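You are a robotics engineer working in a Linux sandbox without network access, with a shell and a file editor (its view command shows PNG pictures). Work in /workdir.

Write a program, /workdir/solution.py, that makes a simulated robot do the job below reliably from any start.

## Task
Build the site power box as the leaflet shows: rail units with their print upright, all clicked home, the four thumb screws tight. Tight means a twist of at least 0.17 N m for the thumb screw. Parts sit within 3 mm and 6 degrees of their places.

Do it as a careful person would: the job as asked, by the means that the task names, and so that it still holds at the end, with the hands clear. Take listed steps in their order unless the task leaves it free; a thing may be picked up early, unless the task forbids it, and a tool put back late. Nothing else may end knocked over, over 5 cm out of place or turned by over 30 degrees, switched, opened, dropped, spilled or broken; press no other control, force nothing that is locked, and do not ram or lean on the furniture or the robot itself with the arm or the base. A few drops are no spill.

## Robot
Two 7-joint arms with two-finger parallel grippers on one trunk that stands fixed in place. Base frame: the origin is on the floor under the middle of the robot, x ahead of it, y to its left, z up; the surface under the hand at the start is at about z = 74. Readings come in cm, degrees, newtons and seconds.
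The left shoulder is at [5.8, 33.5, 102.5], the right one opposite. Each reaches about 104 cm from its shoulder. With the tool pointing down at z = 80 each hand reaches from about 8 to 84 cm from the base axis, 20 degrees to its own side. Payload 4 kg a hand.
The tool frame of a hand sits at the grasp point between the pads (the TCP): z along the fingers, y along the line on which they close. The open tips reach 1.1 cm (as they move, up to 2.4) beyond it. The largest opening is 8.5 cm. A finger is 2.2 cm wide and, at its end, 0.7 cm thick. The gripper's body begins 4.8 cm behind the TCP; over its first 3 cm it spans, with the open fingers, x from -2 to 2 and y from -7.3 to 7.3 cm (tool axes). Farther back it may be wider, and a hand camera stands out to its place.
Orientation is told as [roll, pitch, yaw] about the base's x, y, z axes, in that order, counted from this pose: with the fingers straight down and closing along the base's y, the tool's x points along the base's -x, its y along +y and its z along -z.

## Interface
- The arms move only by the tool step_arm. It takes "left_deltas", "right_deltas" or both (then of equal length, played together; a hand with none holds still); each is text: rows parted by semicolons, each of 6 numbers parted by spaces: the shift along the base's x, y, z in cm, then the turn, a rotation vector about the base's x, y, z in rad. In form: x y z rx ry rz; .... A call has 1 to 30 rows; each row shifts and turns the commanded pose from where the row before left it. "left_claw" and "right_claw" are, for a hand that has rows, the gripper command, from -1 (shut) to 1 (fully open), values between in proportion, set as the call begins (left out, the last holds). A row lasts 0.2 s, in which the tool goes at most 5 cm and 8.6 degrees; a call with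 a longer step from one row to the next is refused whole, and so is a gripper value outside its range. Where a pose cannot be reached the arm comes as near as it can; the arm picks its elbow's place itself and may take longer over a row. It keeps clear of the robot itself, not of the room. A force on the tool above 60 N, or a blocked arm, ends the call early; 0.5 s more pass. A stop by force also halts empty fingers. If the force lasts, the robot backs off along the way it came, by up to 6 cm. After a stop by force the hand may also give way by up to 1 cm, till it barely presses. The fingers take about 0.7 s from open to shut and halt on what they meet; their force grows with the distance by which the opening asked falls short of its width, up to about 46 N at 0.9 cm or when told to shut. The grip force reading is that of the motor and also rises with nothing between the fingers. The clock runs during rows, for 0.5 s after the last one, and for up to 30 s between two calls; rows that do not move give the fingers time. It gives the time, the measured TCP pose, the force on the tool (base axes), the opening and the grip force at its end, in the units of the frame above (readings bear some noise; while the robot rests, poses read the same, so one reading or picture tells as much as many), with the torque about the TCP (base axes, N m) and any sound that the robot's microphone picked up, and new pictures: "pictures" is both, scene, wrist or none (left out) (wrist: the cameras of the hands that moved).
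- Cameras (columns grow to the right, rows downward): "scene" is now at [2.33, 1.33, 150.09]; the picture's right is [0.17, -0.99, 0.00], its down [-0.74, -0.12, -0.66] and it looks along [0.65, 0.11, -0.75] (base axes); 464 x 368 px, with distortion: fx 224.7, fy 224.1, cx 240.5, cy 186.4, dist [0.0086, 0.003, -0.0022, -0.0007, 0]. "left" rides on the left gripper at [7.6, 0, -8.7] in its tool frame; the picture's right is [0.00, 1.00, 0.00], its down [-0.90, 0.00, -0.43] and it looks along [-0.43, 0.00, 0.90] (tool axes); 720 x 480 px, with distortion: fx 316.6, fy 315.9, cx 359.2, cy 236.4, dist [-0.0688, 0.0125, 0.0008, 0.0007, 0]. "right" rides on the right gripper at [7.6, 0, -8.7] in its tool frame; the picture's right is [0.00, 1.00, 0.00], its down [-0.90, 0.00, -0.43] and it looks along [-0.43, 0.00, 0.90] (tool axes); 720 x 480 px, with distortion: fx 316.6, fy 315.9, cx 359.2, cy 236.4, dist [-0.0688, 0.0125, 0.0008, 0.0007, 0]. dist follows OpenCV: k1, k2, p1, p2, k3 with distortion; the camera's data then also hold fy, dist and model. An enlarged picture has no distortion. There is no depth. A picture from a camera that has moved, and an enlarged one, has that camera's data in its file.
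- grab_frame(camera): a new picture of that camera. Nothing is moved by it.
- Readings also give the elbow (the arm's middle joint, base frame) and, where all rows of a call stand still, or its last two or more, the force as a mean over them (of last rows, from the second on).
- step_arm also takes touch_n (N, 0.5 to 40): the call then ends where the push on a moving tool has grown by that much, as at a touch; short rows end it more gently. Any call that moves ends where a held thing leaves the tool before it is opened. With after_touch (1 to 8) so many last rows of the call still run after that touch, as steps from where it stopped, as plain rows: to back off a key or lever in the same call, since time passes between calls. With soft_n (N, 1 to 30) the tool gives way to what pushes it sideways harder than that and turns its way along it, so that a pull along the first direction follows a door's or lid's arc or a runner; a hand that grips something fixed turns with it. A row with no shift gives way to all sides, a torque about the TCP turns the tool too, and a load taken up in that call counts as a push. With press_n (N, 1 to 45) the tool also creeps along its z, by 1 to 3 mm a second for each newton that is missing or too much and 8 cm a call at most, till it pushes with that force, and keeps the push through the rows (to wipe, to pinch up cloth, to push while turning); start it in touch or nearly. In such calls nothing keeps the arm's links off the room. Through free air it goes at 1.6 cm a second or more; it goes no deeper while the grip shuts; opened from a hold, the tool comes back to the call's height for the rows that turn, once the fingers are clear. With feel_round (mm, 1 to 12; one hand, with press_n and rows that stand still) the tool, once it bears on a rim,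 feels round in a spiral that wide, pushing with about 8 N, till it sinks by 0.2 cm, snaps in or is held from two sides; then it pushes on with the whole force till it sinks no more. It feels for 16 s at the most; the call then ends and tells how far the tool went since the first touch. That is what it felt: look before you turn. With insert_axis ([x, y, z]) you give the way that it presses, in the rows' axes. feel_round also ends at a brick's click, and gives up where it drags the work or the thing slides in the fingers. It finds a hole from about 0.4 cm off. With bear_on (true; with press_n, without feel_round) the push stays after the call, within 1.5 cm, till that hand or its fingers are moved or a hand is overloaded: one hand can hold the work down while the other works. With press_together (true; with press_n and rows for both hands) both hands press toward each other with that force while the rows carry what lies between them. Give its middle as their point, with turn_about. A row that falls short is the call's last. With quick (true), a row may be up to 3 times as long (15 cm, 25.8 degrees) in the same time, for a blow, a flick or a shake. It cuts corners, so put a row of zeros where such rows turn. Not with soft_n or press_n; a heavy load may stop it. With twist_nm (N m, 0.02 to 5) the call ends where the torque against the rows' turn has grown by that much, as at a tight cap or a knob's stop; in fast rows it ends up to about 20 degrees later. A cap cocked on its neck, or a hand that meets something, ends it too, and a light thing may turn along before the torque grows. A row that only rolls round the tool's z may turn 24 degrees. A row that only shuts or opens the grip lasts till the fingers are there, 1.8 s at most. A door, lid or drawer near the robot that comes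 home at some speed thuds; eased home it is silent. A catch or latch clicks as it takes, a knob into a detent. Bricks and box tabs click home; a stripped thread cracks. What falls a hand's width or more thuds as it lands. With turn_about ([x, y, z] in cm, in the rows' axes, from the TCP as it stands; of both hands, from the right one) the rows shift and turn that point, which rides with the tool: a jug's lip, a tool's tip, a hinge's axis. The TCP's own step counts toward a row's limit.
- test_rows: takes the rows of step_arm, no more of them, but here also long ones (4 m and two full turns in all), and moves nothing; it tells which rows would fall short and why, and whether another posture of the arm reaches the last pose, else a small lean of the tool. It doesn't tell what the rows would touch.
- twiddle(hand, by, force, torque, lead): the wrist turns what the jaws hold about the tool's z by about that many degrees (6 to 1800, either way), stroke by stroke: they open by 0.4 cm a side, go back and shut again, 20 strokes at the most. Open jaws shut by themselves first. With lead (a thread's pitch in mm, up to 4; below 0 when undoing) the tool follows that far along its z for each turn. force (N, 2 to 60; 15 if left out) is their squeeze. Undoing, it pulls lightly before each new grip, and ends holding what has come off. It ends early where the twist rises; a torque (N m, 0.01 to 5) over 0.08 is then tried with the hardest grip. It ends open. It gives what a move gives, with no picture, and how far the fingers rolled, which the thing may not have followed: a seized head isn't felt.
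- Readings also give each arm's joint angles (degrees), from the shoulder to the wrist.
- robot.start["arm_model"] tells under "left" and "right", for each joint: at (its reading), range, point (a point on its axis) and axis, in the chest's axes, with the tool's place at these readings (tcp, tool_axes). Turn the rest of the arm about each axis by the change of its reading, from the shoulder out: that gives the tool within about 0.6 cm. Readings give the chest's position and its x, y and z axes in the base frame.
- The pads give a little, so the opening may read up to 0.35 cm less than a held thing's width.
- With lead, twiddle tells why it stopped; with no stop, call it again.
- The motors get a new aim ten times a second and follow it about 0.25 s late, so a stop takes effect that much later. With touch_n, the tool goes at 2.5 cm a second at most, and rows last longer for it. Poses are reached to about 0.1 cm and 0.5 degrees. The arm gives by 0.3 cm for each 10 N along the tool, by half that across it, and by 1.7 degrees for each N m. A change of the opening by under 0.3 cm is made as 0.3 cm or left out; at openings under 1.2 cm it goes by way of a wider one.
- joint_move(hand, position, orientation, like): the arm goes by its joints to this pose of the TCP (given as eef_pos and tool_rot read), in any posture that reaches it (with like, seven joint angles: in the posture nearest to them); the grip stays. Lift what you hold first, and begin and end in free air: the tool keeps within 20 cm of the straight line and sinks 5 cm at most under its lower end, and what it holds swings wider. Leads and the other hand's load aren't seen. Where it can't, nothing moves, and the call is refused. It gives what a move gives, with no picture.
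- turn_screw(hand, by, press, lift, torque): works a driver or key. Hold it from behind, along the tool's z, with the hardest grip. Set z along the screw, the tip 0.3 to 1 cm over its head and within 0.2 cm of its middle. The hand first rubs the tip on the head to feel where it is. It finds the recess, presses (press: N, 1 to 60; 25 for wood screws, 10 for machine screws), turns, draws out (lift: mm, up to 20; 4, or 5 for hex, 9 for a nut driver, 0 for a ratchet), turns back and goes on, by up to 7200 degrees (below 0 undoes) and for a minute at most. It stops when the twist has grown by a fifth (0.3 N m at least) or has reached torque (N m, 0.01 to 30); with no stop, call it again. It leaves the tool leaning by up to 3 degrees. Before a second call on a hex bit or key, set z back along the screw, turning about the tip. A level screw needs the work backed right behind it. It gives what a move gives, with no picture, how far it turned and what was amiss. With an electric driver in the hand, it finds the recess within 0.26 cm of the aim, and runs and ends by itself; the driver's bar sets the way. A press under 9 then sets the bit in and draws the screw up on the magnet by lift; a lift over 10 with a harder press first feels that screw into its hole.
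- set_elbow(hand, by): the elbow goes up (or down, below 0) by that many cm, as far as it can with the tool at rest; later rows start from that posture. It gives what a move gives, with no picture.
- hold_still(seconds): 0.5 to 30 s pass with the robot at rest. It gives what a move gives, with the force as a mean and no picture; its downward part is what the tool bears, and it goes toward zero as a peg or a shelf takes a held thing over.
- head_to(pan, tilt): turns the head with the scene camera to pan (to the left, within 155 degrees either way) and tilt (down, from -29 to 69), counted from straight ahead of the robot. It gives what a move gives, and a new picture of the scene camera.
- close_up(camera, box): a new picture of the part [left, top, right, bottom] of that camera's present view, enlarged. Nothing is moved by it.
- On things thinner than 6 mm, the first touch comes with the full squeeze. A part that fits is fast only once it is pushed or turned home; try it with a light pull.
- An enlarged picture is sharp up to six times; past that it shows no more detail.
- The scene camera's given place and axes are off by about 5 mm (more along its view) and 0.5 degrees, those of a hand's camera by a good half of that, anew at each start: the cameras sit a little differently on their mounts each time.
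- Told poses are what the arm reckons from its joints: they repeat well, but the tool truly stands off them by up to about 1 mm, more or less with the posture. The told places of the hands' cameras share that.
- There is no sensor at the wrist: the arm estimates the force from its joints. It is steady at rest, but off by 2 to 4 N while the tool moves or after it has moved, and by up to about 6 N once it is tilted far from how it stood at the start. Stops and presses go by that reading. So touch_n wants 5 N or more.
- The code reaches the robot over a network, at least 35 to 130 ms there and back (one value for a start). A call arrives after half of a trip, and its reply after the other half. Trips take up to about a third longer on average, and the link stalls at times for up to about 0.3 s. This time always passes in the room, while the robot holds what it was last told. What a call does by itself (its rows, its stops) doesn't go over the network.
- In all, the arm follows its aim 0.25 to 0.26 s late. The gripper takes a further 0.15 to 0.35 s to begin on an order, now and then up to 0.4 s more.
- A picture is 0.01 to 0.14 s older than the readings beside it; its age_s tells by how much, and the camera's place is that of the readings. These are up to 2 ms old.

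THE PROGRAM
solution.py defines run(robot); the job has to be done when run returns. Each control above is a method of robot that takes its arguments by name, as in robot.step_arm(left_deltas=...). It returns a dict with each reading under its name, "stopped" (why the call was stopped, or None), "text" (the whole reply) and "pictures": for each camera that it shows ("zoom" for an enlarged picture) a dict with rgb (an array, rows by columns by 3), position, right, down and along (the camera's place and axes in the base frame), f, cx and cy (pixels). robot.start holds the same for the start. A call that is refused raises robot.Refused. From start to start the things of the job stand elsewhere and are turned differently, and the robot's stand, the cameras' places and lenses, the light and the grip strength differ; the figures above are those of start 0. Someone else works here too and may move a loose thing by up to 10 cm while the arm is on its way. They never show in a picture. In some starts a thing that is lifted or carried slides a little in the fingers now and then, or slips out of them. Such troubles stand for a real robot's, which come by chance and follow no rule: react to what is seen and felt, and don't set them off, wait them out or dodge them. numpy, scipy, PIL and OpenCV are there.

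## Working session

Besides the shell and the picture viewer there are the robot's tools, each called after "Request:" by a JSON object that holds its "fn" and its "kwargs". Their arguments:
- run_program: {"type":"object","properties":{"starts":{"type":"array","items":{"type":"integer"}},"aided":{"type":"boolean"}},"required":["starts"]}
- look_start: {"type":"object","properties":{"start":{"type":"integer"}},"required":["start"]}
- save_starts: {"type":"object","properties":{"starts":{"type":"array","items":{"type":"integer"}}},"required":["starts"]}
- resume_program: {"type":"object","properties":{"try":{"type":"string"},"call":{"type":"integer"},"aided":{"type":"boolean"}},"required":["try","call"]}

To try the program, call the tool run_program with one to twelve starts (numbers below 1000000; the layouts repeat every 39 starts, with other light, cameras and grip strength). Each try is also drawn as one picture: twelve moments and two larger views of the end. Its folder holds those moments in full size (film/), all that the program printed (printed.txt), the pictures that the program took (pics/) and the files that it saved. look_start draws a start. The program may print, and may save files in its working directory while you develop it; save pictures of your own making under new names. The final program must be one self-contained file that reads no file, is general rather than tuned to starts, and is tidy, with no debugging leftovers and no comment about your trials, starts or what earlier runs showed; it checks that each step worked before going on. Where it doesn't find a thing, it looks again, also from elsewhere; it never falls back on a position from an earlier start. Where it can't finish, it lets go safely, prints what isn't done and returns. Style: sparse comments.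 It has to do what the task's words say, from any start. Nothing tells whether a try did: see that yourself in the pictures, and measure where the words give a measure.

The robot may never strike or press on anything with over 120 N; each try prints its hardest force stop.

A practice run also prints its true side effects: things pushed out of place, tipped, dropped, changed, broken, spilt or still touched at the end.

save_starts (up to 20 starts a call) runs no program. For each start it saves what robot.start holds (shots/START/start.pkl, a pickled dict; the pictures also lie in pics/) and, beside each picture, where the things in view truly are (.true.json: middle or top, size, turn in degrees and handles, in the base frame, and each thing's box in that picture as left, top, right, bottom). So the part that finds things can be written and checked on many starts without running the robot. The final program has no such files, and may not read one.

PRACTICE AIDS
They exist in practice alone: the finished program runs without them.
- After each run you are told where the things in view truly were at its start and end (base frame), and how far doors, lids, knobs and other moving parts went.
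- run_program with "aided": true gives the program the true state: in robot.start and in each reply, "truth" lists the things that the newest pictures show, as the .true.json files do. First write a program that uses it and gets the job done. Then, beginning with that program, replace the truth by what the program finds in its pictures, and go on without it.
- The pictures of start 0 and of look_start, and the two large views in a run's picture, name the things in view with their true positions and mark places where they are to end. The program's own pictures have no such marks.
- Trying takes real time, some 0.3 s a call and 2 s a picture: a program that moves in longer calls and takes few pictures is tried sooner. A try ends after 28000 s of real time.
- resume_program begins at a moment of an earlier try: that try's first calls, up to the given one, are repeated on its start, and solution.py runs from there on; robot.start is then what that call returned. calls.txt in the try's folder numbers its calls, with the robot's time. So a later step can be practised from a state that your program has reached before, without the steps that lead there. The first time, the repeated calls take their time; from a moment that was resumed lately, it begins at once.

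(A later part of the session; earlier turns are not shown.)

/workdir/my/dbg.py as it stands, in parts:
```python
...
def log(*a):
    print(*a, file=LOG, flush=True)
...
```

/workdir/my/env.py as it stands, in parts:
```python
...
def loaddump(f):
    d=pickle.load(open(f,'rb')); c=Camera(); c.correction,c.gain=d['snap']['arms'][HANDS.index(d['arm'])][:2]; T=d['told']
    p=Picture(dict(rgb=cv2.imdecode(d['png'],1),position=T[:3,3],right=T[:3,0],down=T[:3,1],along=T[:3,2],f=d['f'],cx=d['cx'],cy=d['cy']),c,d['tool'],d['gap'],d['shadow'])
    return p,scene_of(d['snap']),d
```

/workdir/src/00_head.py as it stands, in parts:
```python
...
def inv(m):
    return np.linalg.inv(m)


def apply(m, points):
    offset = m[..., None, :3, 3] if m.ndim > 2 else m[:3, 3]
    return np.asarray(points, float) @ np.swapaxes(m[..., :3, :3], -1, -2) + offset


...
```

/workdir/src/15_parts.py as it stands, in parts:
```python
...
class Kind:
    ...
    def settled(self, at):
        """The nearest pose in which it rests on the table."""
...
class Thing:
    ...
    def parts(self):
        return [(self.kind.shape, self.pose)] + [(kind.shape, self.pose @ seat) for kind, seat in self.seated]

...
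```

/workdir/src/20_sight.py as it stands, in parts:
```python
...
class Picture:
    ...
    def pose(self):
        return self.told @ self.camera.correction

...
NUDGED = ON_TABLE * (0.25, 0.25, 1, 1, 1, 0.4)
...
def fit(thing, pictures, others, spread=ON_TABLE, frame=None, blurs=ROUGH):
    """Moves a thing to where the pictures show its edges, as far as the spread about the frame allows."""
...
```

```bash
cd /workdir; cat src/60_job.py; cat my/dbg.py my/e1.py my/build.sh
```

```text
# ---------------------------------------------------------------- the job

AHEAD, AT_HAND = (150, 10, 570, 290), (70, 10, 650, 397)
WIDE_VIEWS = [(-19, 16), (-19, 45), (7, 45), (7, 16)]
CLOSE_VIEWS = [(-22, 11), (-22, 32), (-22, 53), (0, 53), (0, 32), (0, 11), (20, 11), (20, 32), (20, 53)]
CLICKING = RAIL_UNITS + OUTLETS + [WINDOW]
PROUD = {SCREW: 0.4, COVER: 0.3, WINDOW: 0.3}
TIGHT = 0.22


class Job:
    def __init__(self, robot):
        readings = dict(robot.start)
        self.arms = [Arm(robot, name, readings) for name in HANDS]
        self.scene = Scene(table_middle(robot.start["pictures"]["scene"]))
        self.active, self.tight = self.arms[0], []

    def park(self, arm):
        arm.travel(pose((36, 48 * arm.kinematics.side, 105), turn("z", 180) @ DOWN), self.scene.relief(), opening=WIDEST)

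    def use(self, arm):
        if self.active is not arm:
            self.park(self.active)
        self.active = arm

    # ------------------------------------------------------------ looking

    def overlook(self, point, far, arms=None, yaws=range(90, 271, 30), leans=(0, 25, 45)):
        """A picture of a point from far cm away, or None if there is no way there."""
        choices = []
        for arm in arms or self.arms:
            turns = pose(rotation=(turn("z", yaws)[:, None] @ turn("y", leans) @ DOWN).reshape(-1, 3, 3))
            cameras = turns @ arm.mount
            tools = pose(point - far * cameras[:, :3, :3] @ unit(np.array([0, -0.27, 1])) - cameras[:, :3, 3]) @ turns
            costs = arm.kinematics.strain(tools) + angle(arm.aim, tools) / 90 + 3 * (arm is not self.active)
            choices.append((costs.min(), arm, tools[costs.argmin()]))
        cost, arm, tool = min(choices, key=lambda choice: choice[0])
        if np.isfinite(cost):
            with suppress(Failed):
                self.use(arm)
                arm.travel(tool, self.scene.relief(), opening=WIDEST)
                return arm.picture(AHEAD)

    def sweep(self, arm, views, far):
        """Pictures of the arm's half of the table, one by one."""
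        for x, y in views:
            place = np.r_[self.scene.table + (x, y * arm.kinematics.side), TABLE_Z]
            picture = self.overlook(place, far, [arm], [180], [25]) or self.overlook(place, far - 3, [arm])
            if picture:
                yield picture

    def survey(self):
        scene, pictures = self.scene, []
        for arm in self.arms:
            arm.line(raised(arm.aim, max(0, 105 - arm.aim[2, 3])), opening=WIDEST)
        for arm in self.arms[::-1]:
            own = list(self.sweep(arm, WIDE_VIEWS, 48))
            own += filter(None, [self.overlook(np.r_[scene.table - (9, 0), TABLE_Z], 36, [arm], [yaw]) for yaw in (115, 245)])
            arm.camera.balance(own)
            pictures += own
        scene.search(pictures, LARGE, single=True)
        calibrate(pictures, [t for t in scene.known if t.kind is not LEAFLET], [])
        scene.search(pictures)
        calibrate(pictures, [t for t in scene.known if t.kind not in (LEAFLET, WINDOW, SCREW, BUSBAR)], [])
        if scene.lost:
            self.recover([place for picture in pictures for place in scene.strangers(picture)])

    def rescan(self, place):
        picture = self.overlook(np.r_[place[:2], TABLE_Z], 38)
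        if picture:
            self.scene.confirm(picture, place)
            self.scene.search([picture])

    def recover(self, suspects=()):
        """Looks for lost things: where they were and at unexplained places, then all over the table."""
        scene, tried = self.scene, []
        for place in [t.last for t in scene.lost if t.last is not None] + list(suspects):
            if scene.lost and all(np.linalg.norm(place - other) > 8 for other in tried):
                tried.append(place)
                self.rescan(place)
        for arm in sorted(self.arms, key=lambda arm: arm is not self.active):
            views = self.sweep(arm, CLOSE_VIEWS, 36)
            while scene.lost and (picture := next(views, None)):
                scene.search([picture])
        for thing in scene.lost:
            thing.last = None

    def find(self, kind):
        """The things of a kind that lie on the table."""
        scene = self.scene
        if any(t.last is not None for t in scene.lost) or not {kind, CASE} <= {t.kind for t in scene.known}:
            self.recover()
        for wanted in (CASE, kind):
            if not any(t.kind is wanted for t in scene.known):
                raise Failed(f"the {wanted.name} is not to be seen")
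        return [t for t in scene.known if t.kind is kind]

    def look(self, arm, focus):
        """Checks the surroundings of a point from where the hand is; returns the places near it that are unexplained."""
        scene, picture = self.scene, arm.picture(AT_HAND, shadow=1.0)
        carried = self.check_hold(arm, picture) if arm.held else []
        scene.confirm(picture, focus, carried)
        return [place for place in scene.strangers(picture, carried) if np.linalg.norm((place - focus)[:2]) < 10]

    def check_hold(self, arm, picture):
        """Measures how the thing lies in the fingers."""
        thing, others, pads = arm.held, self.scene.parts(), backed(arm.tool, 1 - fingertip(arm.gap))
        thing.pose = arm.tool @ arm.hold
        fit(thing, [picture], others, IN_HAND, pads, FINE)
        thing.merit = judge(thing, [picture], others)
        arm.hold = inv(arm.tool) @ thing.pose
        return thing.parts

    def approach(self, kind, seat):
        """Plans a move and checks it from close by until it holds."""
        scene, move, seen, examined = self.scene, None, None, False
        for attempt in range(7):
            things = self.find(kind)
            move = next_move(scene, self.arms, [move.thing] if move and move.thing in things else things, seat, move)
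            arm, thing = move.arm, move.thing
            view = arm.within_reach(standoff(thing.pose @ move.hold))
            if seen is thing and arm is self.active and (attempt > 3 or distance(arm.aim, view) < 8 and angle(arm.aim, view) < 35):
                return move
            with move.shunned_on_failure():
                self.use(arm)
                arm.travel(view, self.scene.relief(), [thing.pose @ move.hold], WIDEST)
            odd = self.look(arm, thing.centre)
            seen = thing if all(t.last is None for t in scene.lost) else None
            if seen and not examined and (odd or move.anchor is not None and not thing.oriented):
                self.rescan(odd[0] if odd else thing.centre)
                seen, examined = None, True
        raise Failed(f"the {kind.name} could not be made out")

    # ------------------------------------------------------------ handling

    def take(self, move):
        arm, thing, grasps = move.arm, move.thing, grasps_of(move.thing.kind)
        tool = thing.pose @ move.hold
        arm.travel(tool, self.scene.relief(), opening=grasps.openings[move.grasp])
        if not arm.lower(tool, 12, 0.3):
            raise Failed(f"the fingers met something at the {thing.kind.name}")
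        arm.grip(0.0)
        if not -0.45 < arm.gap - grasps.widths[move.grasp] < 0.25:
            arm.grip(grasps.openings[move.grasp])
            raise Failed(f"the fingers did not close on the {thing.kind.name}")
        arm.held, arm.hold, arm.grasp = thing, inv(move.hold), move.grasp
        self.scene.things.remove(thing)
        arm.free(glide(arm.aim, raised(arm.aim, 1.5), 0.75))

    def release(self, arm):
        thing = arm.held
        thing.pose = arm.tool @ arm.hold
        arm.grip(grasps_of(thing.kind).openings[arm.grasp])
        arm.held = None
        arm.line(raised(arm.aim, 2.5), 1.25)
        return thing

    def hover(self, move):
        """Brings the held thing straight over its place and returns the tool's pose at that place."""
        arm = move.arm
        for _ in range(3):
            arm.travel(move.goal @ inv(arm.hold), self.scene.relief())
            self.look(arm, move.goal[:3, 3])
            if self.scene.case.pose is None:
                raise Failed("the case has moved")
            tool = move.goal @ inv(arm.hold)
            above = raised(tool, arm.aim[2, 3] - tool[2, 3])
            if distance(above, arm.aim) < 1 and angle(above, arm.aim) < 6:
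                break
        planned = move.goal @ move.hold
        slid = distance(tool, planned) > 0.5 or angle(tool, planned) > 5
        if slid and not grasps_of(move.thing.kind).clear(np.array([arm.grasp]), tool[None], self.scene.relief(), 0.4)[0]:
            raise Failed(f"the {move.thing.kind.name} has slid in the fingers")
        arm.free(glide(arm.aim, above))
        return tool

    def set_down(self, move):
        arm, thing = move.arm, move.thing
        tool = self.hover(move)
        if not arm.lower(raised(tool, -0.15), 10, 0.8):
            self.scene.block(move.goal)
            raise Failed(f"something is under the {thing.kind.name}")
        self.release(arm)
        thing.pose, thing.handled, thing.shunned = thing.kind.settled(thing.pose), thing.handled + 1, 0.0
        self.scene.things.append(thing)

    def feel_in(self, arm, tool, radius):
        """Lowers the held thing at its place, then at spots around that, until it sinks in."""
        allowed = PROUD.get(arm.held.kind, 0.7)
        for aside in [0 * X, *(turn("z", np.arange(0, 360, 60)) @ X * radius)]:
            spot = pose(aside) @ tool
            if aside.any():
                arm.free([raised(arm.aim, 0.6), raised(spot, arm.aim[2, 3] + 0.6 - spot[2, 3])])
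            sunk = arm.lower(raised(spot, -1.5), 10, 1.5 + allowed)
            log("  proud %.2f" % (arm.tool[2, 3] - tool[2, 3]))
            if arm.emptied:
                raise Failed(f"the {arm.held.kind.name} slipped")
            if sunk:
                return arm.tool[2, 3] - tool[2, 3] > -0.9
        return False

    def press_home(self, arm):
        """Presses the held part down; one that should click and does not is pressed harder and tried with a light pull."""
        kind = arm.held.kind
        if kind not in (SCREW, COVER):
            arm.line(raised(arm.aim, -5), 1.0, touch_n=40)
        if kind not in CLICKING or arm.clicked:
            return True
        rest = arm.aim
        arm.run(glide(rest, raised(rest, -1.5), 0.3) + [raised(rest, -1.5), rest])
        if arm.clicked or arm.line(raised(rest, 1), 0.25, touch_n=7)["stopped"]:
            arm.line(rest)
            return True
        return False

    def seat(self, move):
        arm, kind = move.arm, move.thing.kind
        for radius in (0.15, 0.3, 0.2):
            tool = self.hover(move)
            arm.clicked = False
            if self.feel_in(arm, tool, radius) and self.press_home(arm):
                log("  proud %.2f" % (arm.tool[2, 3] - tool[2, 3]))
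                self.release(arm)
                self.scene.case.seated.append((kind, move.place))
                return
        raise Failed(f"the {kind.name} does not go into its place")

    def run_down(self, arm, stroke):
        """Turns a screw with the full grip: first past the length of its thread, then until a slow twist meets the torque."""
        step = angle(stroke[0], stroke[1])
        for turned in np.arange(0, 2 * SCREW_TURN, step * (len(stroke) - 1)):
            arm.grip(0.0)
            if abs(arm.gap - SCREW_HEAD) > 0.4:
                raise Failed("the fingers did not close on the thumb screw")
            slow = round(22 / step) if turned > SCREW_TURN + 90 else 0
            if slow and "torque" in (arm.line(stroke[slow], 1.7, twist_nm=TIGHT)["stopped"] or ""):
                return
            arm.free(stroke[slow + 1:])
            arm.grip(SCREW_HEAD + 1)
            arm.free(stroke[-2::-1])
        raise Failed("a thumb screw does not tighten")

    def tighten(self, seat):
        scene = self.scene
        self.find(CASE)
        arm, stroke = best_stroke(scene, sorted(self.arms, key=lambda arm: arm is not self.active), seat)
        log("NOTE stroke", arm.name, len(stroke), tilt(stroke[0]).round())
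        self.use(arm)
        arm.travel(arm.within_reach(standoff(scene.case.pose @ stroke[0])), scene.relief(), scene.case.pose @ stroke, WIDEST)
        self.look(arm, apply(scene.case.pose, seat[:3, 3]))
        if scene.case.pose is None:
            raise Failed("the case has moved")
        stroke = list(scene.case.pose @ stroke)
        arm.travel(stroke[0], scene.relief(), stroke, SCREW_HEAD + 1)
        try:
            if not arm.lower(stroke[0], 12, 0.3):
                raise Failed("the fingers met something at the thumb screw")
            self.run_down(arm, stroke)
        finally:
            arm.grip(SCREW_HEAD + 1)
            arm.line(raised(arm.aim, 3))
        self.tight.append(seat)
        return True

    def let_go(self):
        """Frees the hand after a mishap."""
        arm, scene = self.active, self.scene
        for attempt in range(4):
            if arm.held and attempt == 3:
                arm.lower(raised(arm.aim, TABLE_Z - arm.aim[2, 3]), 10, 0)
                arm.grip(WIDEST)
            if arm.emptied or arm.held and attempt == 3:
                thing, arm.held = arm.held, None
                thing.pose = arm.tool @ arm.hold
                scene.things.append(thing)
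                scene.lose(thing)
            if arm.held:
                with suppress(Failed):
                    self.set_down(Planner(scene, self.arms, arm.held, None).stow(arm))

    def advance(self, kind, seat):
        """One move toward seating a part; tells whether it is seated."""
        move = self.approach(kind, seat)
        with move.shunned_on_failure():
            self.take(move)
        if move.anchor is None:
            self.set_down(move)
            return False
        self.seat(move)
        return True

    def persist(self, tries, action, *arguments):
        """Repeats an action until it tells that it is done."""
        trouble = Failed("a part could not be brought to its place")
        for _ in range(tries):
            try:
                if action(*arguments):
                    return
            except Failed as failure:
                trouble = failure
                log("FAILED", failure)
                self.let_go()
        raise trouble

    def build(self):
        for kind, place in STEPS[len(self.scene.case.seated):]:
            if kind is WINDOW:
                for seat in [seat for seated, seat in self.scene.case.seated if seated is SCREW]:
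                    self.persist(3, self.tighten, seat)
            self.persist(12, self.advance, kind, raised(pose(place), SCREW_TRAVEL * (kind is SCREW)))

    def undone(self):
        missing = [f"{kind.name} not fitted" for kind, _ in STEPS[len(self.scene.case.seated):]]
        return missing + ["thumb screws not all tight"] * (len(self.tight) < len(BOSSES))


def run(robot):
    job = Job(robot)
    try:
        job.survey()
        job.build()
    except Failed as failure:
        print(f"Stopped, as {failure}.")
    for arm in job.arms:
        with suppress(Failed):
            job.park(arm)
    print("Not done: " + ", ".join(job.undone()) if job.undone() else "The power box is built.")


# ======== DEBUG
import time, pickle, traceback, os, re
LOG = open("log.txt", "w")
def log(*a):
    print(*a, file=LOG, flush=True)
def fmt(m):
    return "%s t%.0f h%.0f" % (np.round(m[:3, 3], 2), np.degrees(np.arccos(min(1, abs(m[2, 2])))), heading(m))
def diff(a, b):
    d = inv(a) @ b
    return "%s %s" % (np.round(d[:3, 3], 2), np.round(np.degrees(rotvec(d[:3, :3])), 1))
NCALL, TRUTH, JOB = [0], [None], [None]
_call = Arm.call
def call(self, control, **arguments):
    t0 = self.readings["time_s"]
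    reply = _call(self, control, **arguments)
    NCALL[0] += 1
    if reply.get("truth"): TRUTH[0] = reply["truth"]
    opts = {k: (v.count(";") + 1 if isinstance(v, str) else np.round(v, 2).tolist()) for k, v in arguments.items() if k not in ("hand", "camera", "box")}
    extra = [l for l in reply["text"].split("\n") if not re.match(r"(left|right|chest|head|time_s)[_ :]", l) and l.strip() and l != reply["stopped"]]
    if control != "close_up":
        log("#%d %.0fs %s %s" % (NCALL[0], reply["time_s"], control[:5], " ".join("%s=%s" % (k.replace("left_", "L").replace("right_", "R"), v) for k, v in opts.items())),
            "| %s t%.0f F%s g%.2f" % (self.tool[:3, 3].round(2), tilt(self.tool), self.reading("wrist_force").round(0), self.gap),
            "STOP " + re.sub(r"stopped in row|\(\w+ hand\)|; the commanded pose now lies on the row's line, as far along as the tool got", "", reply["stopped"]).replace("the force on the tool changed by as much as was asked", "touch") if reply["stopped"] else "", " / ".join(extra)[:VERBOSE])
    return reply
VERBOSE = 400
Arm.call = call
def draw(p, things, name):
    im = p.rgb.copy()
    for t in things:
        if not p.shows(t.centre, -250): continue
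        e = Edges(t, [q for o in things if o is not t for q in o.parts], p, .2)
        if not e.count: continue
        near = (e.weights * np.exp(-(e.offsets / max(.06 / e.pixel, 1.3)) ** 2 / 2)).max(1)
        for u, n, c in zip(p.project(e.points), near, e.crease):
            cv2.circle(im, tuple((u * 16).round().astype(int)), 12, (0, 255, 255) if c else (255, 0, 255) if n > .15 else (255, 255, 0) if n > .04 else (255, 0, 0), -1, cv2.LINE_AA, 4)
    cv2.imwrite(name, im[..., ::-1], [1, 88])
_picture = Arm.picture
LAST = [None]
def picture(self, box, shadow=0.25):
    p = LAST[0] = _picture(self, box, shadow)
    d = dict(png=cv2.imencode(".png", p.rgb)[1], told=p.told, f=p.focal, cx=p.middle[0], cy=p.middle[1], tool=self.tool, gap=self.gap, shadow=shadow, arm=self.name,
             held=self.held and KINDS.index(self.held.kind), hold=self.hold, planned=self.held and inv(grasps_of(self.held.kind).tools[self.grasp]), truth=TRUTH[0], snap=snapshot(JOB[0]))
    pickle.dump(d, open("p%03d.pkl" % NCALL[0], "wb"))
    return LAST[0]
Arm.picture = picture
def truth_error(t):
    if not TRUTH[0] or t.kind in (SCREW, WINDOW, STRIP, LEAFLET): return ""
    d = min(TRUTH[0], key=lambda q: np.linalg.norm(q["centre"] - t.centre))
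    return "e%s" % np.round(t.centre - d["centre"], 1)
_look = Job.look
def look(self, arm, focus):
    for t in self.scene.known: t.merit = None
    before, hold = {t: t.pose for t in self.scene.known}, arm.hold
    r = _look(self, arm, focus)
    draw(LAST[0], self.scene.known + ([arm.held] if arm.held else []), "v%03d.jpg" % NCALL[0])
    log("  look v%03d" % NCALL[0], "odd", [o.round() for o in r], "; ".join("%s %.2f %s" % (t.kind.name[:6], t.merit, "LOST" if t.pose is None else "d%.2f%s %s" % (np.linalg.norm(t.centre - apply(p, t.kind.shape.centre)), "o" * t.oriented, truth_error(t))) for t, p in before.items() if t.merit is not None))
    if arm.held: log("  hold %.2f" % arm.held.merit, np.round(apply(arm.hold, arm.held.kind.shape.centre) - apply(hold, arm.held.kind.shape.centre), 2), np.round(np.degrees(rotvec(arm.hold[:3, :3] @ hold[:3, :3].T)), 1), truth_error(arm.held))
    return r
Job.look = look
_take = Job.take
def take(self, move):
    g = grasps_of(move.thing.kind)
    log("TAKE", move.thing.kind.name, move.arm.name, "cost %.1f w%.1f tilt %.0f/%.0f" % (move.cost, g.widths[move.grasp], tilt(move.thing.pose @ move.hold), tilt(move.goal @ move.hold)), fmt(move.thing.pose), "->", "seat" if move.anchor else fmt(move.goal))
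    return _take(self, move)
Job.take = take
_init = Job.__init__
def init(self, robot):
    _init(self, robot); JOB[0] = self
Job.__init__ = init
_search, _lose = Scene.search, Scene.lose
def search(self, *a, **k):
    before = self.lost; _search(self, *a, **k)
    if len(before) < 8: log("NOTE search@%d" % NCALL[0], " ".join("%s:%s" % (t.kind.name[:5], "-" if t.pose is None else "%.2f%s" % (t.merit, t.centre.round().astype(int))) for t in before))
def lose(self, thing):
    log("NOTE lost@%d %s %.2f" % (NCALL[0], thing.kind.name[:5], getattr(thing, "merit", None) or 0)); _lose(self, thing)
Scene.search, Scene.lose = search, lose
_survey = Job.survey
def survey(self):
    _survey(self)
    log("SURVEY lost", [t.kind.name for t in self.scene.lost], "; ".join("%s %.2f%s %s" % (t.kind.name[:6], t.merit, "o" * t.oriented, np.round(t.centre).astype(int)) for t in self.scene.known))
    for a in self.arms: log(" cam", a.camera.gain.round(2), diff(np.eye(4), a.camera.correction))
Job.survey = survey
KINDS = [CASE, LEAFLET, STRIP] + [k for k, _ in STEPS]
def snapshot(job):
    s = job.scene
    return dict(table=s.table, active=job.active.name, seated=[(KINDS.index(k), p) for k, p in s.case.seated],
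                things=[(KINDS.index(t.kind), t.pose, t.oriented, t.handled) for t in s.things],
                arms=[(a.camera.correction, a.camera.gain, a.mount, a.aim, a.opening) for a in job.arms], call=NCALL[0])
_advance = Job.advance
def advance(self, kind, seat):
    pickle.dump(snapshot(self), open("s%03d.pkl" % NCALL[0], "wb"))
    log("== %s at call %d cpu %.0f real %.0f" % (kind.name, NCALL[0], time.process_time(), time.time() - T0))
    return _advance(self, kind, seat)
Job.advance = advance
T0 = time.time()
def restore(robot, path):
    d = pickle.load(open(path, "rb"))
    first = pickle.load(open("/workdir/shots/0/start.pkl", "rb"))
    class R:
        start = {**first, **{k: v for k, v in robot.start.items() if k != "pictures"}}
        def __getattr__(self, k): return getattr(robot, k)
    job = Job(R())
    job.scene = Scene(d["table"]); job.scene.things = []
    for k, p, o, h in d["things"]:
        t = job.scene.case if KINDS[k] is CASE else Thing(KINDS[k])
        t.pose, t.oriented, t.handled = p, o, h
        job.scene.things.append(t)
    job.scene.case.seated = [(KINDS[k], p) for k, p in d["seated"]]
    for a, v in zip(job.arms, d["arms"]): a.camera.correction, a.camera.gain, a.mount, a.aim, a.opening = v
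    job.active = job.arms[HANDS.index(d["active"])]
    NCALL[0] = d["call"]
    return job
def guarded(f):
    try: f()
    except Exception:
        log(traceback.format_exc()); print(traceback.format_exc().strip().split("\n")[-1])
    print("calls", NCALL[0], "cpu %.0f real %.0f" % (time.process_time(), time.time() - T0))
_run = run
def run(robot):
    guarded(lambda: _run(robot))
    job = JOB[0]
    def f():
        c = job.scene.case
        for yaw in (None,):
            p = job.overlook(c.centre, 30); draw(p, job.scene.known, 'end.jpg'); cv2.imwrite('end_raw.jpg', p.rgb[..., ::-1])
        job.park(job.active)
    guarded(f)
cd /workdir; cat src/*.py "$@" > solution.py; python -c "import ast;ast.parse(open('solution.py').read())"
```

```bash
cd /workdir; cat my/f.sh; for r in runs/018_start*; do echo $r; grep -n -A4 "TAKE.*w4.4" $r/log.txt | grep -v outlet | grep -A4 "TAKE" | cut -c1-190 | head -24; done | head -120
```

```text
f () 
{ 
    awk -v a=$2 -v b=$3 '/^#/{split($1,x,"#"); n=x[2]+0} n>=a&&n<=b' runs/$1/log.txt | cut -c1-${4:-230}
}
runs/018_start40
118:TAKE earth leakage trip right cost 9.0 w4.4 tilt 0/0 [ 73.45 -20.38  75.8 ] t90 h132 -> [ 70.56 -17.77  75.8 ] t90 h8
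119-#107 219s step_ Rdeltas=2 Rclaw=0.29 | [ 74.78 -16.86  81.57] t0 F[-0. -0.  1.] g5.52  
120-#108 222s step_ Rdeltas=3 touch_n=12 | [ 75.19 -16.73  79.34] t1 F[-2. -1.  2.] g5.57 STOP  3 : touch 
121-#109 223s step_ Rdeltas=2 touch_n=12 | [ 75.28 -16.64  79.4 ] t2 F[-2.  1.  6.] g5.28 STOP  2 : touch 
122-FAILED the fingers met something at the earth leakage trip
--
126:TAKE earth leakage trip right cost 9.6 w4.4 tilt 15/15 [ 73.65 -20.23  75.8 ] t90 h130 -> [ 72.74 -18.54  75.8 ] t90 h-81
127-#112 227s step_ Rdeltas=2 Rclaw=0.29 | [ 76.4  -22.41  81.73] t15 F[ 0.  0. -0.] g5.47  
128-#113 229s step_ Rdeltas=3 touch_n=12 | [ 76.63 -22.42  79.65] t15 F[-1. -1.  3.] g5.52 STOP  3 : touch 
129-#114 230s step_ Rdeltas=2 touch_n=12 | [ 76.93 -22.37  79.55] t15 F[-1. -2.  2.] g5.52 STOP  2 : touch 
130-#115 232s step_ Rdeltas=2 touch_n=12 | [ 77.01 -22.36  79.56] t15 F[-3.  0.  4.] g5.28 STOP  2 : touch 
--
135:TAKE earth leakage trip right cost 10.3 w4.4 tilt 0/0 [ 73.86 -20.31  75.8 ] t90 h131 -> [ 70.63 -14.29  75.8 ] t90 h7
136-#118 236s step_ Rdeltas=2 Rclaw=0.29 | [ 76.76 -22.77  81.57] t0 F[ 0.  0. -0.] g5.47  
137-#119 238s step_ Rdeltas=3 touch_n=12 | [ 77.16 -22.7   79.37] t1 F[-2. -2.  1.] g5.52 STOP  3 : touch 
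138-#120 240s step_ Rdeltas=2 touch_n=12 | [ 77.34 -22.64  79.42] t2 F[-0.  1.  2.] g5.25 STOP  2 : touch 
139-FAILED the fingers met something at the earth leakage trip
--
143:TAKE earth leakage trip right cost 10.2 w4.4 tilt 15/15 [ 74.17 -20.23  75.8 ] t90 h133 -> [ 75.25 -16.55  75.8 ] t90 h-112
144-#123 244s step_ Rdeltas=2 Rclaw=0.29 | [ 75.28 -16.31  81.73] t15 F[ 1. -1.  0.] g5.52  
145-#124 246s step_ Rdeltas=3 touch_n=12 | [ 75.44 -16.2   79.11] t15 F[-1. -1.  3.] g5.52 STOP  3 : touch 
146-#125 248s step_ Rdeltas=2 touch_n=12 | [ 75.86 -16.08  78.96] t16 F[-1. -2.  2.] g5.57 STOP  2 : touch 
147-#126 249s step_ Rdeltas=2 touch_n=12 | [ 75.87 -16.03  79.  ] t16 F[-3. -2.  4.] g5.31 STOP  2 : touch 
--
runs/018_start44
147:TAKE surge arrester right cost 7.7 w4.4 tilt 15/15 [ 81.91 -24.81  74.9 ] t90 h64 -> [ 77.23 -21.85  74.9 ] t90 h154
148-#125 273s step_ Rdeltas=2 Rclaw=0.29 | [ 79.8  -21.25  80.03] t15 F[-1.  1. -1.] g5.54  
149-#126 275s step_ Rdeltas=2 touch_n=12 | [ 79.94 -21.12  77.44] t16 F[-1.  1.  8.] g5.62  
150-FAILED the fingers met something at the surge arrester
151-== surge arrester at call 126 cpu 71 real 413
--
154:TAKE surge arrester right cost 8.5 w4.4 tilt 30/30 [ 82.02 -24.79  74.9 ] t90 h64 -> [ 74.03 -16.8   74.9 ] t90 h-176
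155-#129 279s step_ Rdeltas=2 Rclaw=0.29 | [ 85.02 -23.91  80.09] t30 F[ 1. -1. -2.] g5.50  
156-#130 281s step_ Rdeltas=2 touch_n=12 | [ 85.18 -23.84  76.87] t30 F[0. 0. 2.] g5.54  
157-FAILED the fingers met something at the surge arrester
158-== surge arrester at call 130 cpu 72 real 419
--
161:TAKE surge arrester right cost 8.7 w4.4 tilt 30/30 [ 81.48 -24.63  74.9 ] t90 h68 -> [ 84.23 -25.34  74.9 ] t90 h154
162-#133 285s step_ Rdeltas=2 Rclaw=0.29 | [ 78.79 -21.04  80.01] t30 F[-0.  1. -1.] g5.50  
163-#134 287s step_ Rdeltas=2 touch_n=12 | [ 78.89 -21.01  77.18] t31 F[-1. -1.  6.] g5.54  
164-FAILED the fingers met something at the surge arrester
165-== surge arrester at call 134 cpu 73 real 426
--
168:TAKE surge arrester right cost 8.4 w4.4 tilt 15/15 [ 81.59 -24.65  74.9 ] t90 h68 -> [ 77.31 -21.66  74.9 ] t90 h158
169-#137 296s step_ Rdeltas=2 Rclaw=0.29 | [ 78.58 -21.13  80.04] t15 F[ 1. -0. -2.] g5.54  
170-#138 298s step_ Rdeltas=2 touch_n=12 | [ 78.75 -21.01  76.63] t15 F[ 0.  1. -1.] g5.54  
171-#139 300s step_ Rdeltas=1 Rclaw=-1.0 | [ 78.75 -21.02  76.65] t15 F[ 0.  0. -1.] g4.41  
172-#140 300s step_ Rdeltas=2 | [ 78.73 -21.06  78.17] t15 F[ 2.  1. -5.] g4.41  
--
runs/018_start47
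60:TAKE main switch left cost 7.6 w4.4 tilt 15/15 [71.74 24.75 75.8 ] t90 h-25 -> [70.15 32.87 75.8 ] t90 h-114
61-#57 127s step_ Ldeltas=2 Lclaw=0.29 | [71.67 21.18 84.25] t15 F[-1.  2. -0.] g5.51  
62-#58 130s step_ Ldeltas=4 touch_n=12 | [71.77 21.31 79.79] t15 F[-1.  2.  2.] g5.58 STOP  4 : touch 
63-#59 131s step_ Ldeltas=2 touch_n=12 | [71.75 21.29 79.79] t15 F[-1.  1.  3.] g5.58 STOP  2 : touch 
64-FAILED the fingers met something at the main switch
--
68:TAKE main switch left cost 8.6 w4.4 tilt 30/30 [71.77 24.72 75.8 ] t90 h-25 -> [70.66 37.62 75.8 ] t90 h-25
69-#62 136s step_ Ldeltas=2 Lclaw=0.29 | [71.51 21.5  83.74] t30 F[-1.  1.  1.] g5.51  
70-#63 139s step_ Ldeltas=4 touch_n=12 | [71.59 21.4  78.95] t30 F[0. 1. 0.] g5.51 STOP  4 : touch 
71-#64 140s step_ Ldeltas=2 touch_n=12 | [71.57 21.42 77.88] t30 F[0. 2. 0.] g5.51 STOP  2 : touch 
72-#65 141s step_ Ldeltas=1 touch_n=12 | [71.71 21.38 77.24] t30 F[ 1. -1.  6.] g5.58  
--
77:TAKE main switch left cost 8.0 w4.4 tilt 0/0 [71.31 25.51 75.8 ] t90 h-31 -> [70.11 32.84 75.8 ] t90 h-115
78-#68 146s step_ Ldeltas=3 Lclaw=0.29 | [71.07 21.81 83.95] t0 F[ 0.  1. -0.] g5.51  
79-#69 149s step_ Ldeltas=4 touch_n=12 | [71.1  21.85 79.56] t0 F[-2.  2.  1.] g5.58 STOP  4 : touch 
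80-#70 150s step_ Ldeltas=2 touch_n=12 | [71.13 21.86 79.56] t0 F[-2.  1. -0.] g5.58 STOP  2 : touch 
81-FAILED the fingers met something at the main switch
--
85:TAKE main switch left cost 8.8 w4.4 tilt 0/0 [71.32 25.47 75.8 ] t90 h-31 -> [69.83 32.63 75.8 ] t90 h-121
86-#73 154s step_ Ldeltas=2 Lclaw=0.29 | [67.81 26.84 83.35] t0 F[ 1.  2. -0.] g5.51  
87-#74 157s step_ Ldeltas=3 touch_n=12 | [67.85 26.97 79.56] t0 F[-0. -0.  2.] g5.58 STOP  3 : touch 
88-#75 158s step_ Ldeltas=1 touch_n=12 | [67.89 27.01 79.55] t0 F[0. 2. 1.] g5.58 STOP  1 : touch 
89-FAILED the fingers met something at the main switch
--
runs/018_start48
185:TAKE supply lamp right cost 7.9 w4.4 tilt 15/15 [ 78.8  -32.44  74.9 ] t90 h-65 -> [ 76.23 -25.    74.9 ] t90 h-125
186-#160 319s step_ Rdeltas=2 Rclaw=0.29 | [ 76.56 -35.9   80.12] t15 F[ 2. -0.  0.] g5.48  
187-#161 321s step_ Rdeltas=2 touch_n=12 | [ 76.76 -36.07  77.39] t15 F[-0. -3.  9.] g5.61  
188-FAILED the fingers met something at the supply lamp
189-== supply lamp at call 161 cpu 78 real 466
--
192:TAKE supply lamp right cost 8.2 w4.4 tilt 15/15 [ 78.88 -32.43  74.9 ] t90 h-65 -> [ 76.23 -25.    74.9 ] t90 h-125
193-#164 325s step_ Rdeltas=2 Rclaw=0.29 | [ 82.41 -33.33  80.07] t15 F[ 0. -1.  0.] g5.52  
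194-#165 327s step_ Rdeltas=2 touch_n=12 | [ 82.57 -33.55  77.92] t16 F[-1. -2.  3.] g5.56 STOP  2 : touch 
195-#166 328s step_ Rdeltas=1 touch_n=12 | [ 82.84 -34.    77.69] t16 F[ 1. -4. 13.] g5.71  
196-FAILED the fingers met something at the supply lamp
--
200:TAKE supply lamp right cost 8.7 w4.4 tilt 30/30 [ 79.17 -32.71  74.9 ] t90 h-67 -> [ 76.23 -25.    74.9 ] t90 h-125
201-#169 332s step_ Rdeltas=2 Rclaw=0.29 | [ 82.08 -33.85  80.07] t30 F[ 1. -2. -1.] g5.48  
202-#170 334s step_ Rdeltas=2 touch_n=12 | [ 82.24 -33.85  76.89] t30 F[ 2. -1.  4.] g5.52  
203-FAILED the fingers met something at the supply lamp
204-== supply lamp at call 170 cpu 80 real 479
--
207:TAKE supply lamp right cost 9.2 w4.4 tilt 30/30 [ 78.6  -32.84  74.9 ] t90 h-71 -> [ 76.3  -25.05  74.9 ] t90 h-126
208-#173 338s step_ Rdeltas=2 Rclaw=0.29 | [ 75.64 -36.2   80.12] t30 F[ 0. -1. -0.] g5.52  
209-#174 340s step_ Rdeltas=2 touch_n=12 | [ 75.83 -36.29  77.05] t30 F[ 1. -2.  6.] g5.56  
210-FAILED the fingers met something at the supply lamp
211-== supply lamp at call 174 cpu 81 real 486
--
runs/018_start50
118:TAKE surge arrester right cost 7.7 w4.4 tilt 15/15 [ 78.1  -36.64  74.9 ] t90 h71 -> [ 77.51 -36.78  74.9 ] t90 h131
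119-#103 234s step_ Rdeltas=2 Rclaw=0.29 | [ 75.42 -33.38  80.02] t15 F[ 2. -0. -0.] g5.52  
120-#104 236s step_ Rdeltas=2 touch_n=12 | [ 75.71 -33.24  77.38] t15 F[-0.  1. 10.] g5.60  
121-FAILED the fingers met something at the surge arrester
122-== surge arrester at call 104 cpu 64 real 377
--
126:TAKE surge arrester right cost 7.9 w4.4 tilt 15/15 [ 78.16 -36.6   74.9 ] t90 h71 -> [ 77.51 -36.78  74.9 ] t90 h131
127-#108 250s step_ Rdeltas=2 Rclaw=0.29 | [ 81.5  -35.38  80.1 ] t15 F[ 3. -1.  0.] g5.52  
128-#109 252s step_ Rdeltas=2 touch_n=12 | [ 81.76 -35.24  77.95] t16 F[-0. -2.  2.] g5.52 STOP  2 : touch 
129-#110 254s step_ Rdeltas=1 touch_n=12 | [ 82.05 -34.8   77.94] t16 F[ 0. -1.  3.] g5.28 STOP  1 : touch 
130-#111 256s step_ Rdeltas=1 touch_n=12 | [ 82.35 -34.41  77.84] t16 F[-0. -1.  4.] g5.40 STOP  1 : touch 
--
139:TAKE surge arrester right cost 8.6 w4.4 tilt 30/30 [ 78.91 -35.63  74.9 ] t90 h70 -> [ 77.5  -36.79  74.9 ] t90 h131
140-#118 270s step_ Rdeltas=2 Rclaw=0.29 | [ 81.81 -34.27  80.13] t30 F[ 2. -2.  1.] g5.48  
141-#119 272s step_ Rdeltas=2 touch_n=12 | [ 81.9  -34.34  76.89] t30 F[ 3. -2.  4.] g5.52  
142-FAILED the fingers met something at the surge arrester
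143-== surge arrester at call 119 cpu 67 real 408
--
146:TAKE surge arrester right cost 8.6 w4.4 tilt 30/30 [ 78.3  -35.56  74.9 ] t90 h75 -> [ 78.36 -35.53  74.9 ] t90 h160
```

```bash
cd /workdir; cat my/env.py; ls runs/
```

```text
import glob,json,pickle,time,os
from PIL import Image
exec(''.join(open(f).read() for f in sorted(glob.glob('/workdir/src/*.py'))))
def truth(s):
    T={}
    for f in glob.glob(f'/workdir/shots/{s%39}/pics/*.true.json'):
        d=json.load(open(f))
        for t in (d if isinstance(d,list) else d['things']): T[t['name'],tuple(t['centre'])]=t
    return list(T.values())
MOUNT=pose([7.6,0,-8.7],np.array([[0,1,0],[-.9026,0,-.4305],[-.4305,0,.9026]]).T)
def loadpic(f,cam,gap=8.5):
    d=json.load(open(f+'.json')); d['rgb']=np.array(Image.open(f+'.png').convert('RGB'))
    return Picture(d,cam,camera_pose(d)@inv(MOUNT),gap)
def overlay(p,things,others=[]):
    im=p.rgb.copy()
    for t in things:
        e=Edges(t,[q for o in things if o is not t for q in o.parts]+others,p,.2)
        if not e.count: continue
        near=(e.weights*np.exp(-(e.offsets/max(.06/e.pixel,1.3))**2/2)).max(1)
        for u,n,c in zip(p.project(e.points),near,e.crease): cv2.circle(im,tuple((u*16).round().astype(int)),12,(0,255,255) if c else (255,0,255) if n>.15 else (255,0,0) if n>.04 else (0,0,0),-1,cv2.LINE_AA,4)
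    return im
def show(ims,cols=2,f='/workdir/my/m.png',k=1):
    ims=[cv2.resize(i,(int(720*k),int(482*k)),interpolation=cv2.INTER_AREA) for i in ims]; ims+= [ims[0]*0]*(-len(ims)%cols)
    Image.fromarray(np.vstack([np.hstack(ims[i:i+cols]) for i in range(0,len(ims),cols)])).save(f)
def loadsurvey(run,n=6):
    z=sorted(glob.glob(f'/workdir/runs/{run}/pics/*_zoom.png'))[:2*n]; cams=[Camera(),Camera()]
    pics=[loadpic(f[:-4],cams[i//n]) for i,f in enumerate(z)]
    for i,c in enumerate(cams): c.balance(pics[n*i:n*i+n])
    return pics,cams
KINDS=[CASE,LEAFLET,STRIP]+[k for k,_ in STEPS]
def loadscene(f,cams=None):
    d=pickle.load(open(f,'rb')); S=Scene(d['table']); S.things=[]
    for k,p,o,h in d['things']:
        t=S.case if KINDS[k] is CASE else Thing(KINDS[k]); t.pose,t.oriented=p,o; S.things.append(t)
    S.case.seated=[(KINDS[k],p) for k,p in d['seated']]
    if cams:
        for c,a in zip(cams[::-1],d['arms']): c.correction,c.gain=a[:2]
    return S
def crop(p,t,others,r,sz=300,dots=True):
    c=p.project(t.centre); M=np.float32([[sz/2/r,0,sz/2-c[0]*sz/2/r],[0,sz/2/r,sz/2-c[1]*sz/2/r]]); im=cv2.warpAffine(p.rgb,M,(sz,sz),flags=cv2.INTER_CUBIC)
    e=Edges(t,others,p,.3)
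    if e.count and dots:
        near=(e.weights*np.exp(-(e.offsets/max(.1/e.pixel,1.3))**2/2)).max(1)
        for u,n,cr in zip(p.project(e.points)@M[:,:2].T+M[:,2],near,e.crease): cv2.circle(im,tuple((u*16).round().astype(int)),22,(0,255,255) if cr else (255,0,255) if n>.2 else (255,255,0) if n>.08 else (255,0,0),-1,cv2.LINE_AA,4)
    return im
def tile(ims,cols):
    ims=ims+[ims[0]*0]*(-len(ims)%cols); Image.fromarray(np.vstack([np.hstack(ims[i:i+cols]) for i in range(0,len(ims),cols)])).save('/workdir/my/m.png')
def scene_of(d):
    S=Scene(d['table']); S.things=[]
    for k,p,o,h in d['things']:
        t=S.case if KINDS[k] is CASE else Thing(KINDS[k]); t.pose,t.oriented=p,o; S.things.append(t)
    S.case.seated=[(KINDS[k],p) for k,p in d['seated']]
    return S
def loaddump(f):
    d=pickle.load(open(f,'rb')); c=Camera(); c.correction,c.gain=d['snap']['arms'][HANDS.index(d['arm'])][:2]; T=d['told']
    p=Picture(dict(rgb=cv2.imdecode(d['png'],1),position=T[:3,3],right=T[:3,0],down=T[:3,1],along=T[:3,2],f=d['f'],cx=d['cx'],cy=d['cy']),c,d['tool'],d['gap'],d['shadow'])
    return p,scene_of(d['snap']),d
003_start0
004_start0
005_start0
006_start29
007_start29
008_start0
008_start10
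008_start16
008_start21
008_start27
008_start3
008_start38
008_start7
009_start2
010_start2
011_start2
011_start29
011_start3
011_start7
012_start7
013_start7
014_start7
015_start7
016_start7
017_start7
018_start40
018_start44
018_start47
018_start48
018_start50
018_start52
018_start53
018_start55
```

```bash
cd /workdir; cat > my/w1.py <<'E'
exec(open('/workdir/my/env.py').read())
import re
np.set_printoptions(precision=2,suppress=True)
for r in sorted(glob.glob('runs/018_start*')):
    L=open(r+'/log.txt').read().split('\n')
    for i,l in enumerate(L):
        if l.startswith('TAKE') and 'w4.4' in l and 'outlet' not in l:
            n=int(L[i+1].split()[0][1:])
            f=sorted(glob.glob(r+'/p*.pkl'),key=lambda f:int(re.findall(r'p(\d+)\.pkl',f)[0]))
            prev=[x for x in f if int(re.findall(r'p(\d+)\.pkl',x)[0])<n][-1]
            p,S,d=loaddump(prev)
            o=np.array(re.findall(r'\[([^\]]*)\]',l)[0].split(),float)
            t=min(S.known,key=lambda t:np.linalg.norm(t.pose[:3,3]-o))
            trial=copy.copy(t); fit(trial,[p],S.parts(t),NUDGED); P=t.kind.settled(trial.pose)
            out=[]
            for m in L[i+1:i+7]:
                if not m.startswith('#'): out.append(m[:20]); break
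                q=np.array(re.findall(r'\| \[([^\]]*)\]',m)[0].split(),float)
                out.append(str(apply(inv(P),q))+m.split(' g')[1][:4])
            print(r[-2:],n,t.kind.name[:5],l.split('tilt')[1][:6],'up',P[2,0].round(),'toolz',(inv(P)@d['tool'])[:3,2],*out[:4])
E
python my/w1.py | cut -c1-220
```

```text
40 107 earth  0/0 [ up 1.0 toolz [-1.  0.  0.] [ 5.77 -3.05  2.21]5.52 [ 3.54 -3.07  2.64]5.57 [ 3.6  -3.13  2.75]5.28 FAILED the fingers m
40 112 earth  15/15 up 1.0 toolz [-0.97  0.26  0.03] [5.93 2.77 2.15]5.47 [3.85 2.83 2.37]5.52 [3.75 2.86 2.67]5.52 [3.76 2.87 2.76]5.28
40 118 earth  0/0 [ up 1.0 toolz [-1.    0.    0.03] [5.77 3.11 2.19]5.47 [3.57 3.14 2.59]5.52 [3.62 3.13 2.78]5.25 FAILED the fingers m
40 123 earth  15/15 up 1.0 toolz [-0.96  0.26  0.01] [ 5.93 -3.45  2.15]5.52 [ 3.31 -3.51  2.34]5.52 [ 3.16 -3.51  2.78]5.57 [ 3.2  -3.56  2.8 ]5.31
40 129 earth  30/30 up 1.0 toolz [-0.86  0.51  0.05] [6.06 2.43 2.19]5.52 [3.3  2.47 2.25]5.52 [2.21 2.46 2.33]5.52 [1.15 2.6  2.29]5.52
44 125 surge  15/15 up -1.0 toolz [ 0.97 -0.26  0.  ] [-5.13  3.46  2.27]5.54 [-2.54  3.39  2.45]5.62 FAILED the fingers m
44 129 surge  30/30 up -1.0 toolz [ 0.87 -0.5  -0.  ] [-5.19 -2.3   2.11]5.50 [-1.97 -2.41  2.24]5.54 FAILED the fingers m
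44 133 surge  30/30 up -1.0 toolz [ 0.87 -0.5  -0.03] [-5.11  3.85  2.3 ]5.50 [-2.28  3.77  2.36]5.54 FAILED the fingers m
44 137 surge  15/15 up -1.0 toolz [ 0.97 -0.26  0.  ] [-5.14  4.12  2.11]5.54 [-1.73  4.01  2.29]5.54 [-1.75  4.01  2.28]4.41 [-3.27  4.01  2.23]4.41
44 231 circu  30/30 up 1.0 toolz [-0.87 -0.5  -0.  ] [ 8.88 -2.23  2.19]5.54 [ 3.12 -2.3   2.56]5.54 [ 3.05 -2.44  2.95]4.52 [ 2.01 -2.49  2.99]5.54
44 237 circu  15/15 up 1.0 toolz [-0.86 -0.51 -0.03] [5.16 3.45 2.19]5.54 [2.51 3.41 2.5 ]5.62 FAILED the fingers m
44 241 circu  30/30 up 1.0 toolz [-0.87 -0.5  -0.  ] [5.15 3.91 2.21]5.54 [2.27 3.75 2.29]5.54 FAILED the fingers m
44 245 circu  15/15 up 1.0 toolz [-0.97 -0.26  0.  ] [5.14 4.09 2.19]5.54 [1.72 4.05 2.2 ]5.54 [1.73 4.06 2.2 ]4.41 [3.24 4.07 2.23]4.41
47 57 main   15/15 up 1.0 toolz [-0.97 -0.26 -0.01] [ 8.45 -2.76  2.26]5.51 [ 3.99 -2.72  2.11]5.58 [ 3.99 -2.73  2.13]5.58 FAILED the fingers m
47 62 main   30/30 up 1.0 toolz [-0.86 -0.51 -0.  ] [ 7.94 -2.37  2.19]5.51 [ 3.15 -2.5   2.19]5.51 [ 2.08 -2.47  2.2 ]5.51 [ 1.44 -2.59  2.11]5.58
47 68 main   0/0 [ up 1.0 toolz [-1.   -0.01 -0.  ] [ 8.15 -3.    2.17]5.51 [ 3.76 -2.99  2.12]5.58 [ 3.76 -2.99  2.09]5.58 FAILED the fingers m
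47 73 main   0/0 [ up 1.0 toolz [-1. -0.  0.] [7.55 3.05 2.23]5.51 [3.76 3.14 2.13]5.58 [3.75 3.15 2.07]5.58 FAILED the fingers m
47 78 main   0/0 [ up 1.0 toolz [-1.  0. -0.] [ 8.74 -3.49  2.16]5.51 [ 1.92 -3.52  2.25]5.51 [ 1.95 -3.52  2.24]4.39 [ 3.54 -3.55  2.17]4.39
47 392 earth  0/0 [ up 1.0 toolz [-1.  0.  0.] [ 5.8  -2.98  2.16]5.51 [ 3.63 -3.01  2.61]5.58 [ 3.69 -3.01  2.77]5.27 FAILED the fingers m
47 397 earth  15/15 up 1.0 toolz [-0.97  0.26  0.02] [ 9.16 -3.42  2.22]5.51 [ 3.44 -3.42  2.74]5.13 [ 3.44 -3.44  2.81]5.07 FAILED the fingers m
47 402 earth  15/15 up 1.0 toolz [-0.96  0.26  0.03] [5.96 2.73 2.2 ]5.47 [3.94 2.78 2.71]5.24 [3.88 2.8  2.79]5.30 FAILED the fingers m
47 407 earth  0/0 [ up 1.0 toolz [-1.    0.    0.02] [5.81 3.13 2.25]5.51 [3.67 3.14 2.56]5.51 [3.72 3.14 2.7 ]5.24 FAILED the fingers m
47 412 earth  30/30 up 1.0 toolz [-0.87  0.5   0.01] [6.1  2.41 2.11]5.51 [3.53 2.43 2.24]5.51 [1.97 2.61 2.51]5.51 [1.43 2.73 2.56]5.51
47 419 earth  0/0 [ up 1.0 toolz [-1.   -0.01 -0.01] [11.55 -3.47  2.16]5.51 [ 1.06 -3.5   2.22]5.51 [ 1.05 -3.52  2.23]4.45 [ 2.52 -3.52  2.23]4.45
48 160 suppl  15/15 up -1.0 toolz [ 0.97  0.26 -0.  ] [-5.22 -3.47  2.21]5.48 [-2.49 -3.36  2.45]5.61 FAILED the fingers m
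48 164 suppl  15/15 up -1.0 toolz [0.97 0.26 0.  ] [-5.17  2.84  2.3 ]5.52 [-3.02  2.89  2.56]5.56 [-2.79  2.95  3.08]5.71 FAILED the fingers m
48 169 suppl  30/30 up -1.0 toolz [0.86 0.51 0.01] [-5.17  2.23  2.18]5.48 [-1.99  2.38  2.24]5.52 FAILED the fingers m
48 173 suppl  30/30 up -1.0 toolz [ 0.87  0.5  -0.03] [-5.22 -3.9   2.19]5.52 [-2.15 -3.75  2.33]5.56 FAILED the fingers m
48 177 suppl  0/0 [ up -1.0 toolz [ 1. -0.  0.] [-5.04 -3.08  2.18]5.52 [-2.77 -2.88  2.53]5.56 [-2.73 -2.76  2.92]5.35 [-2.73 -2.67  3.01]5.35
48 183 suppl  15/15 up -1.0 toolz [ 0.97  0.25 -0.03] [-5.14 -4.09  2.22]5.52 [-1.75 -4.1   2.2 ]5.52 [-1.73 -4.09  2.16]4.41 [-3.29 -4.11  2.19]4.41
50 103 surge  15/15 up -1.0 toolz [ 0.97 -0.26 -0.  ] [-5.12  3.58  2.23]5.52 [-2.48  3.34  2.46]5.60 FAILED the fingers m
50 108 surge  15/15 up -1.0 toolz [ 0.97 -0.25  0.  ] [-5.2  -2.77  2.23]5.52 [-3.05 -2.97  2.44]5.52 [-3.04 -3.1   2.95]5.28 [-2.94 -3.26  3.42]5.40
50 118 surge  30/30 up -1.0 toolz [ 0.87 -0.5   0.01] [-5.23 -2.27  2.27]5.48 [-1.99 -2.38  2.23]5.52 FAILED the fingers m
50 122 surge  30/30 up -1.0 toolz [ 0.87 -0.5  -0.03] [-5.02  3.85  2.16]5.48 [-2.23  3.74  2.28]5.52 FAILED the fingers m
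50 126 surge  0/0 [ up -1.0 toolz [ 1. -0. -0.] [-4.96  3.53  2.2 ]5.52 [-1.53  3.56  2.18]5.52 [-1.48  3.48  2.18]4.40 [-3.06  3.5   2.2 ]4.40
50 243 circu  0/0 [ up 1.0 toolz [-1.  0.  0.] [ 4.88 -3.03  2.23]5.52 [ 2.8  -3.03  2.44]5.52 [ 2.77 -3.    2.66]5.32 FAILED the fingers m
50 248 circu  15/15 up 1.0 toolz [-0.96  0.27  0.01] [ 5.17 -3.45  2.12]5.52 [ 2.46 -3.36  2.54]5.64 FAILED the fingers m
50 252 circu  15/15 up 1.0 toolz [-0.97 -0.26 -0.  ] [ 5.05 -2.82  2.21]5.52 [ 1.8  -2.73  2.22]5.52 [ 1.8  -2.73  2.2 ]4.44 [ 3.39 -2.7   2.19]4.44
52 66 main   0/0 [ up 1.0 toolz [-1.  0. -0.] [7.7  3.47 2.12]5.52 [1.23 3.43 2.23]5.52 [1.32 3.46 2.31]4.40 [2.81 3.44 2.27]4.40
55 174 suppl  0/0 [ up -1.0 toolz [ 1. -0. -0.] [-5.34 -2.95  2.19]5.53 [-2.87 -3.05  2.11]5.56 [-2.86 -3.03  2.22]5.56 FAILED the fingers m
55 179 suppl  15/15 up -1.0 toolz [ 0.97 -0.26  0.  ] [-5.12 -2.76  2.27]5.53 [-3.07 -2.79  2.15]5.56 [-3.07 -2.79  2.13]5.56 FAILED the fingers m
55 184 suppl  15/15 up -1.0 toolz [ 0.97  0.26 -0.01] [-5.49 -3.51  2.19]5.53 [-2.6  -3.4   2.17]5.56 [-2.6  -3.39  2.19]5.56 FAILED the fingers m
55 189 suppl  15/15 up -1.0 toolz [0.97 0.26 0.  ] [-7.47  2.79  2.19]5.53 [-1.7   2.83  2.21]5.53 [-1.71  2.8   2.19]4.44 [-3.3   2.74  2.22]4.44
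```

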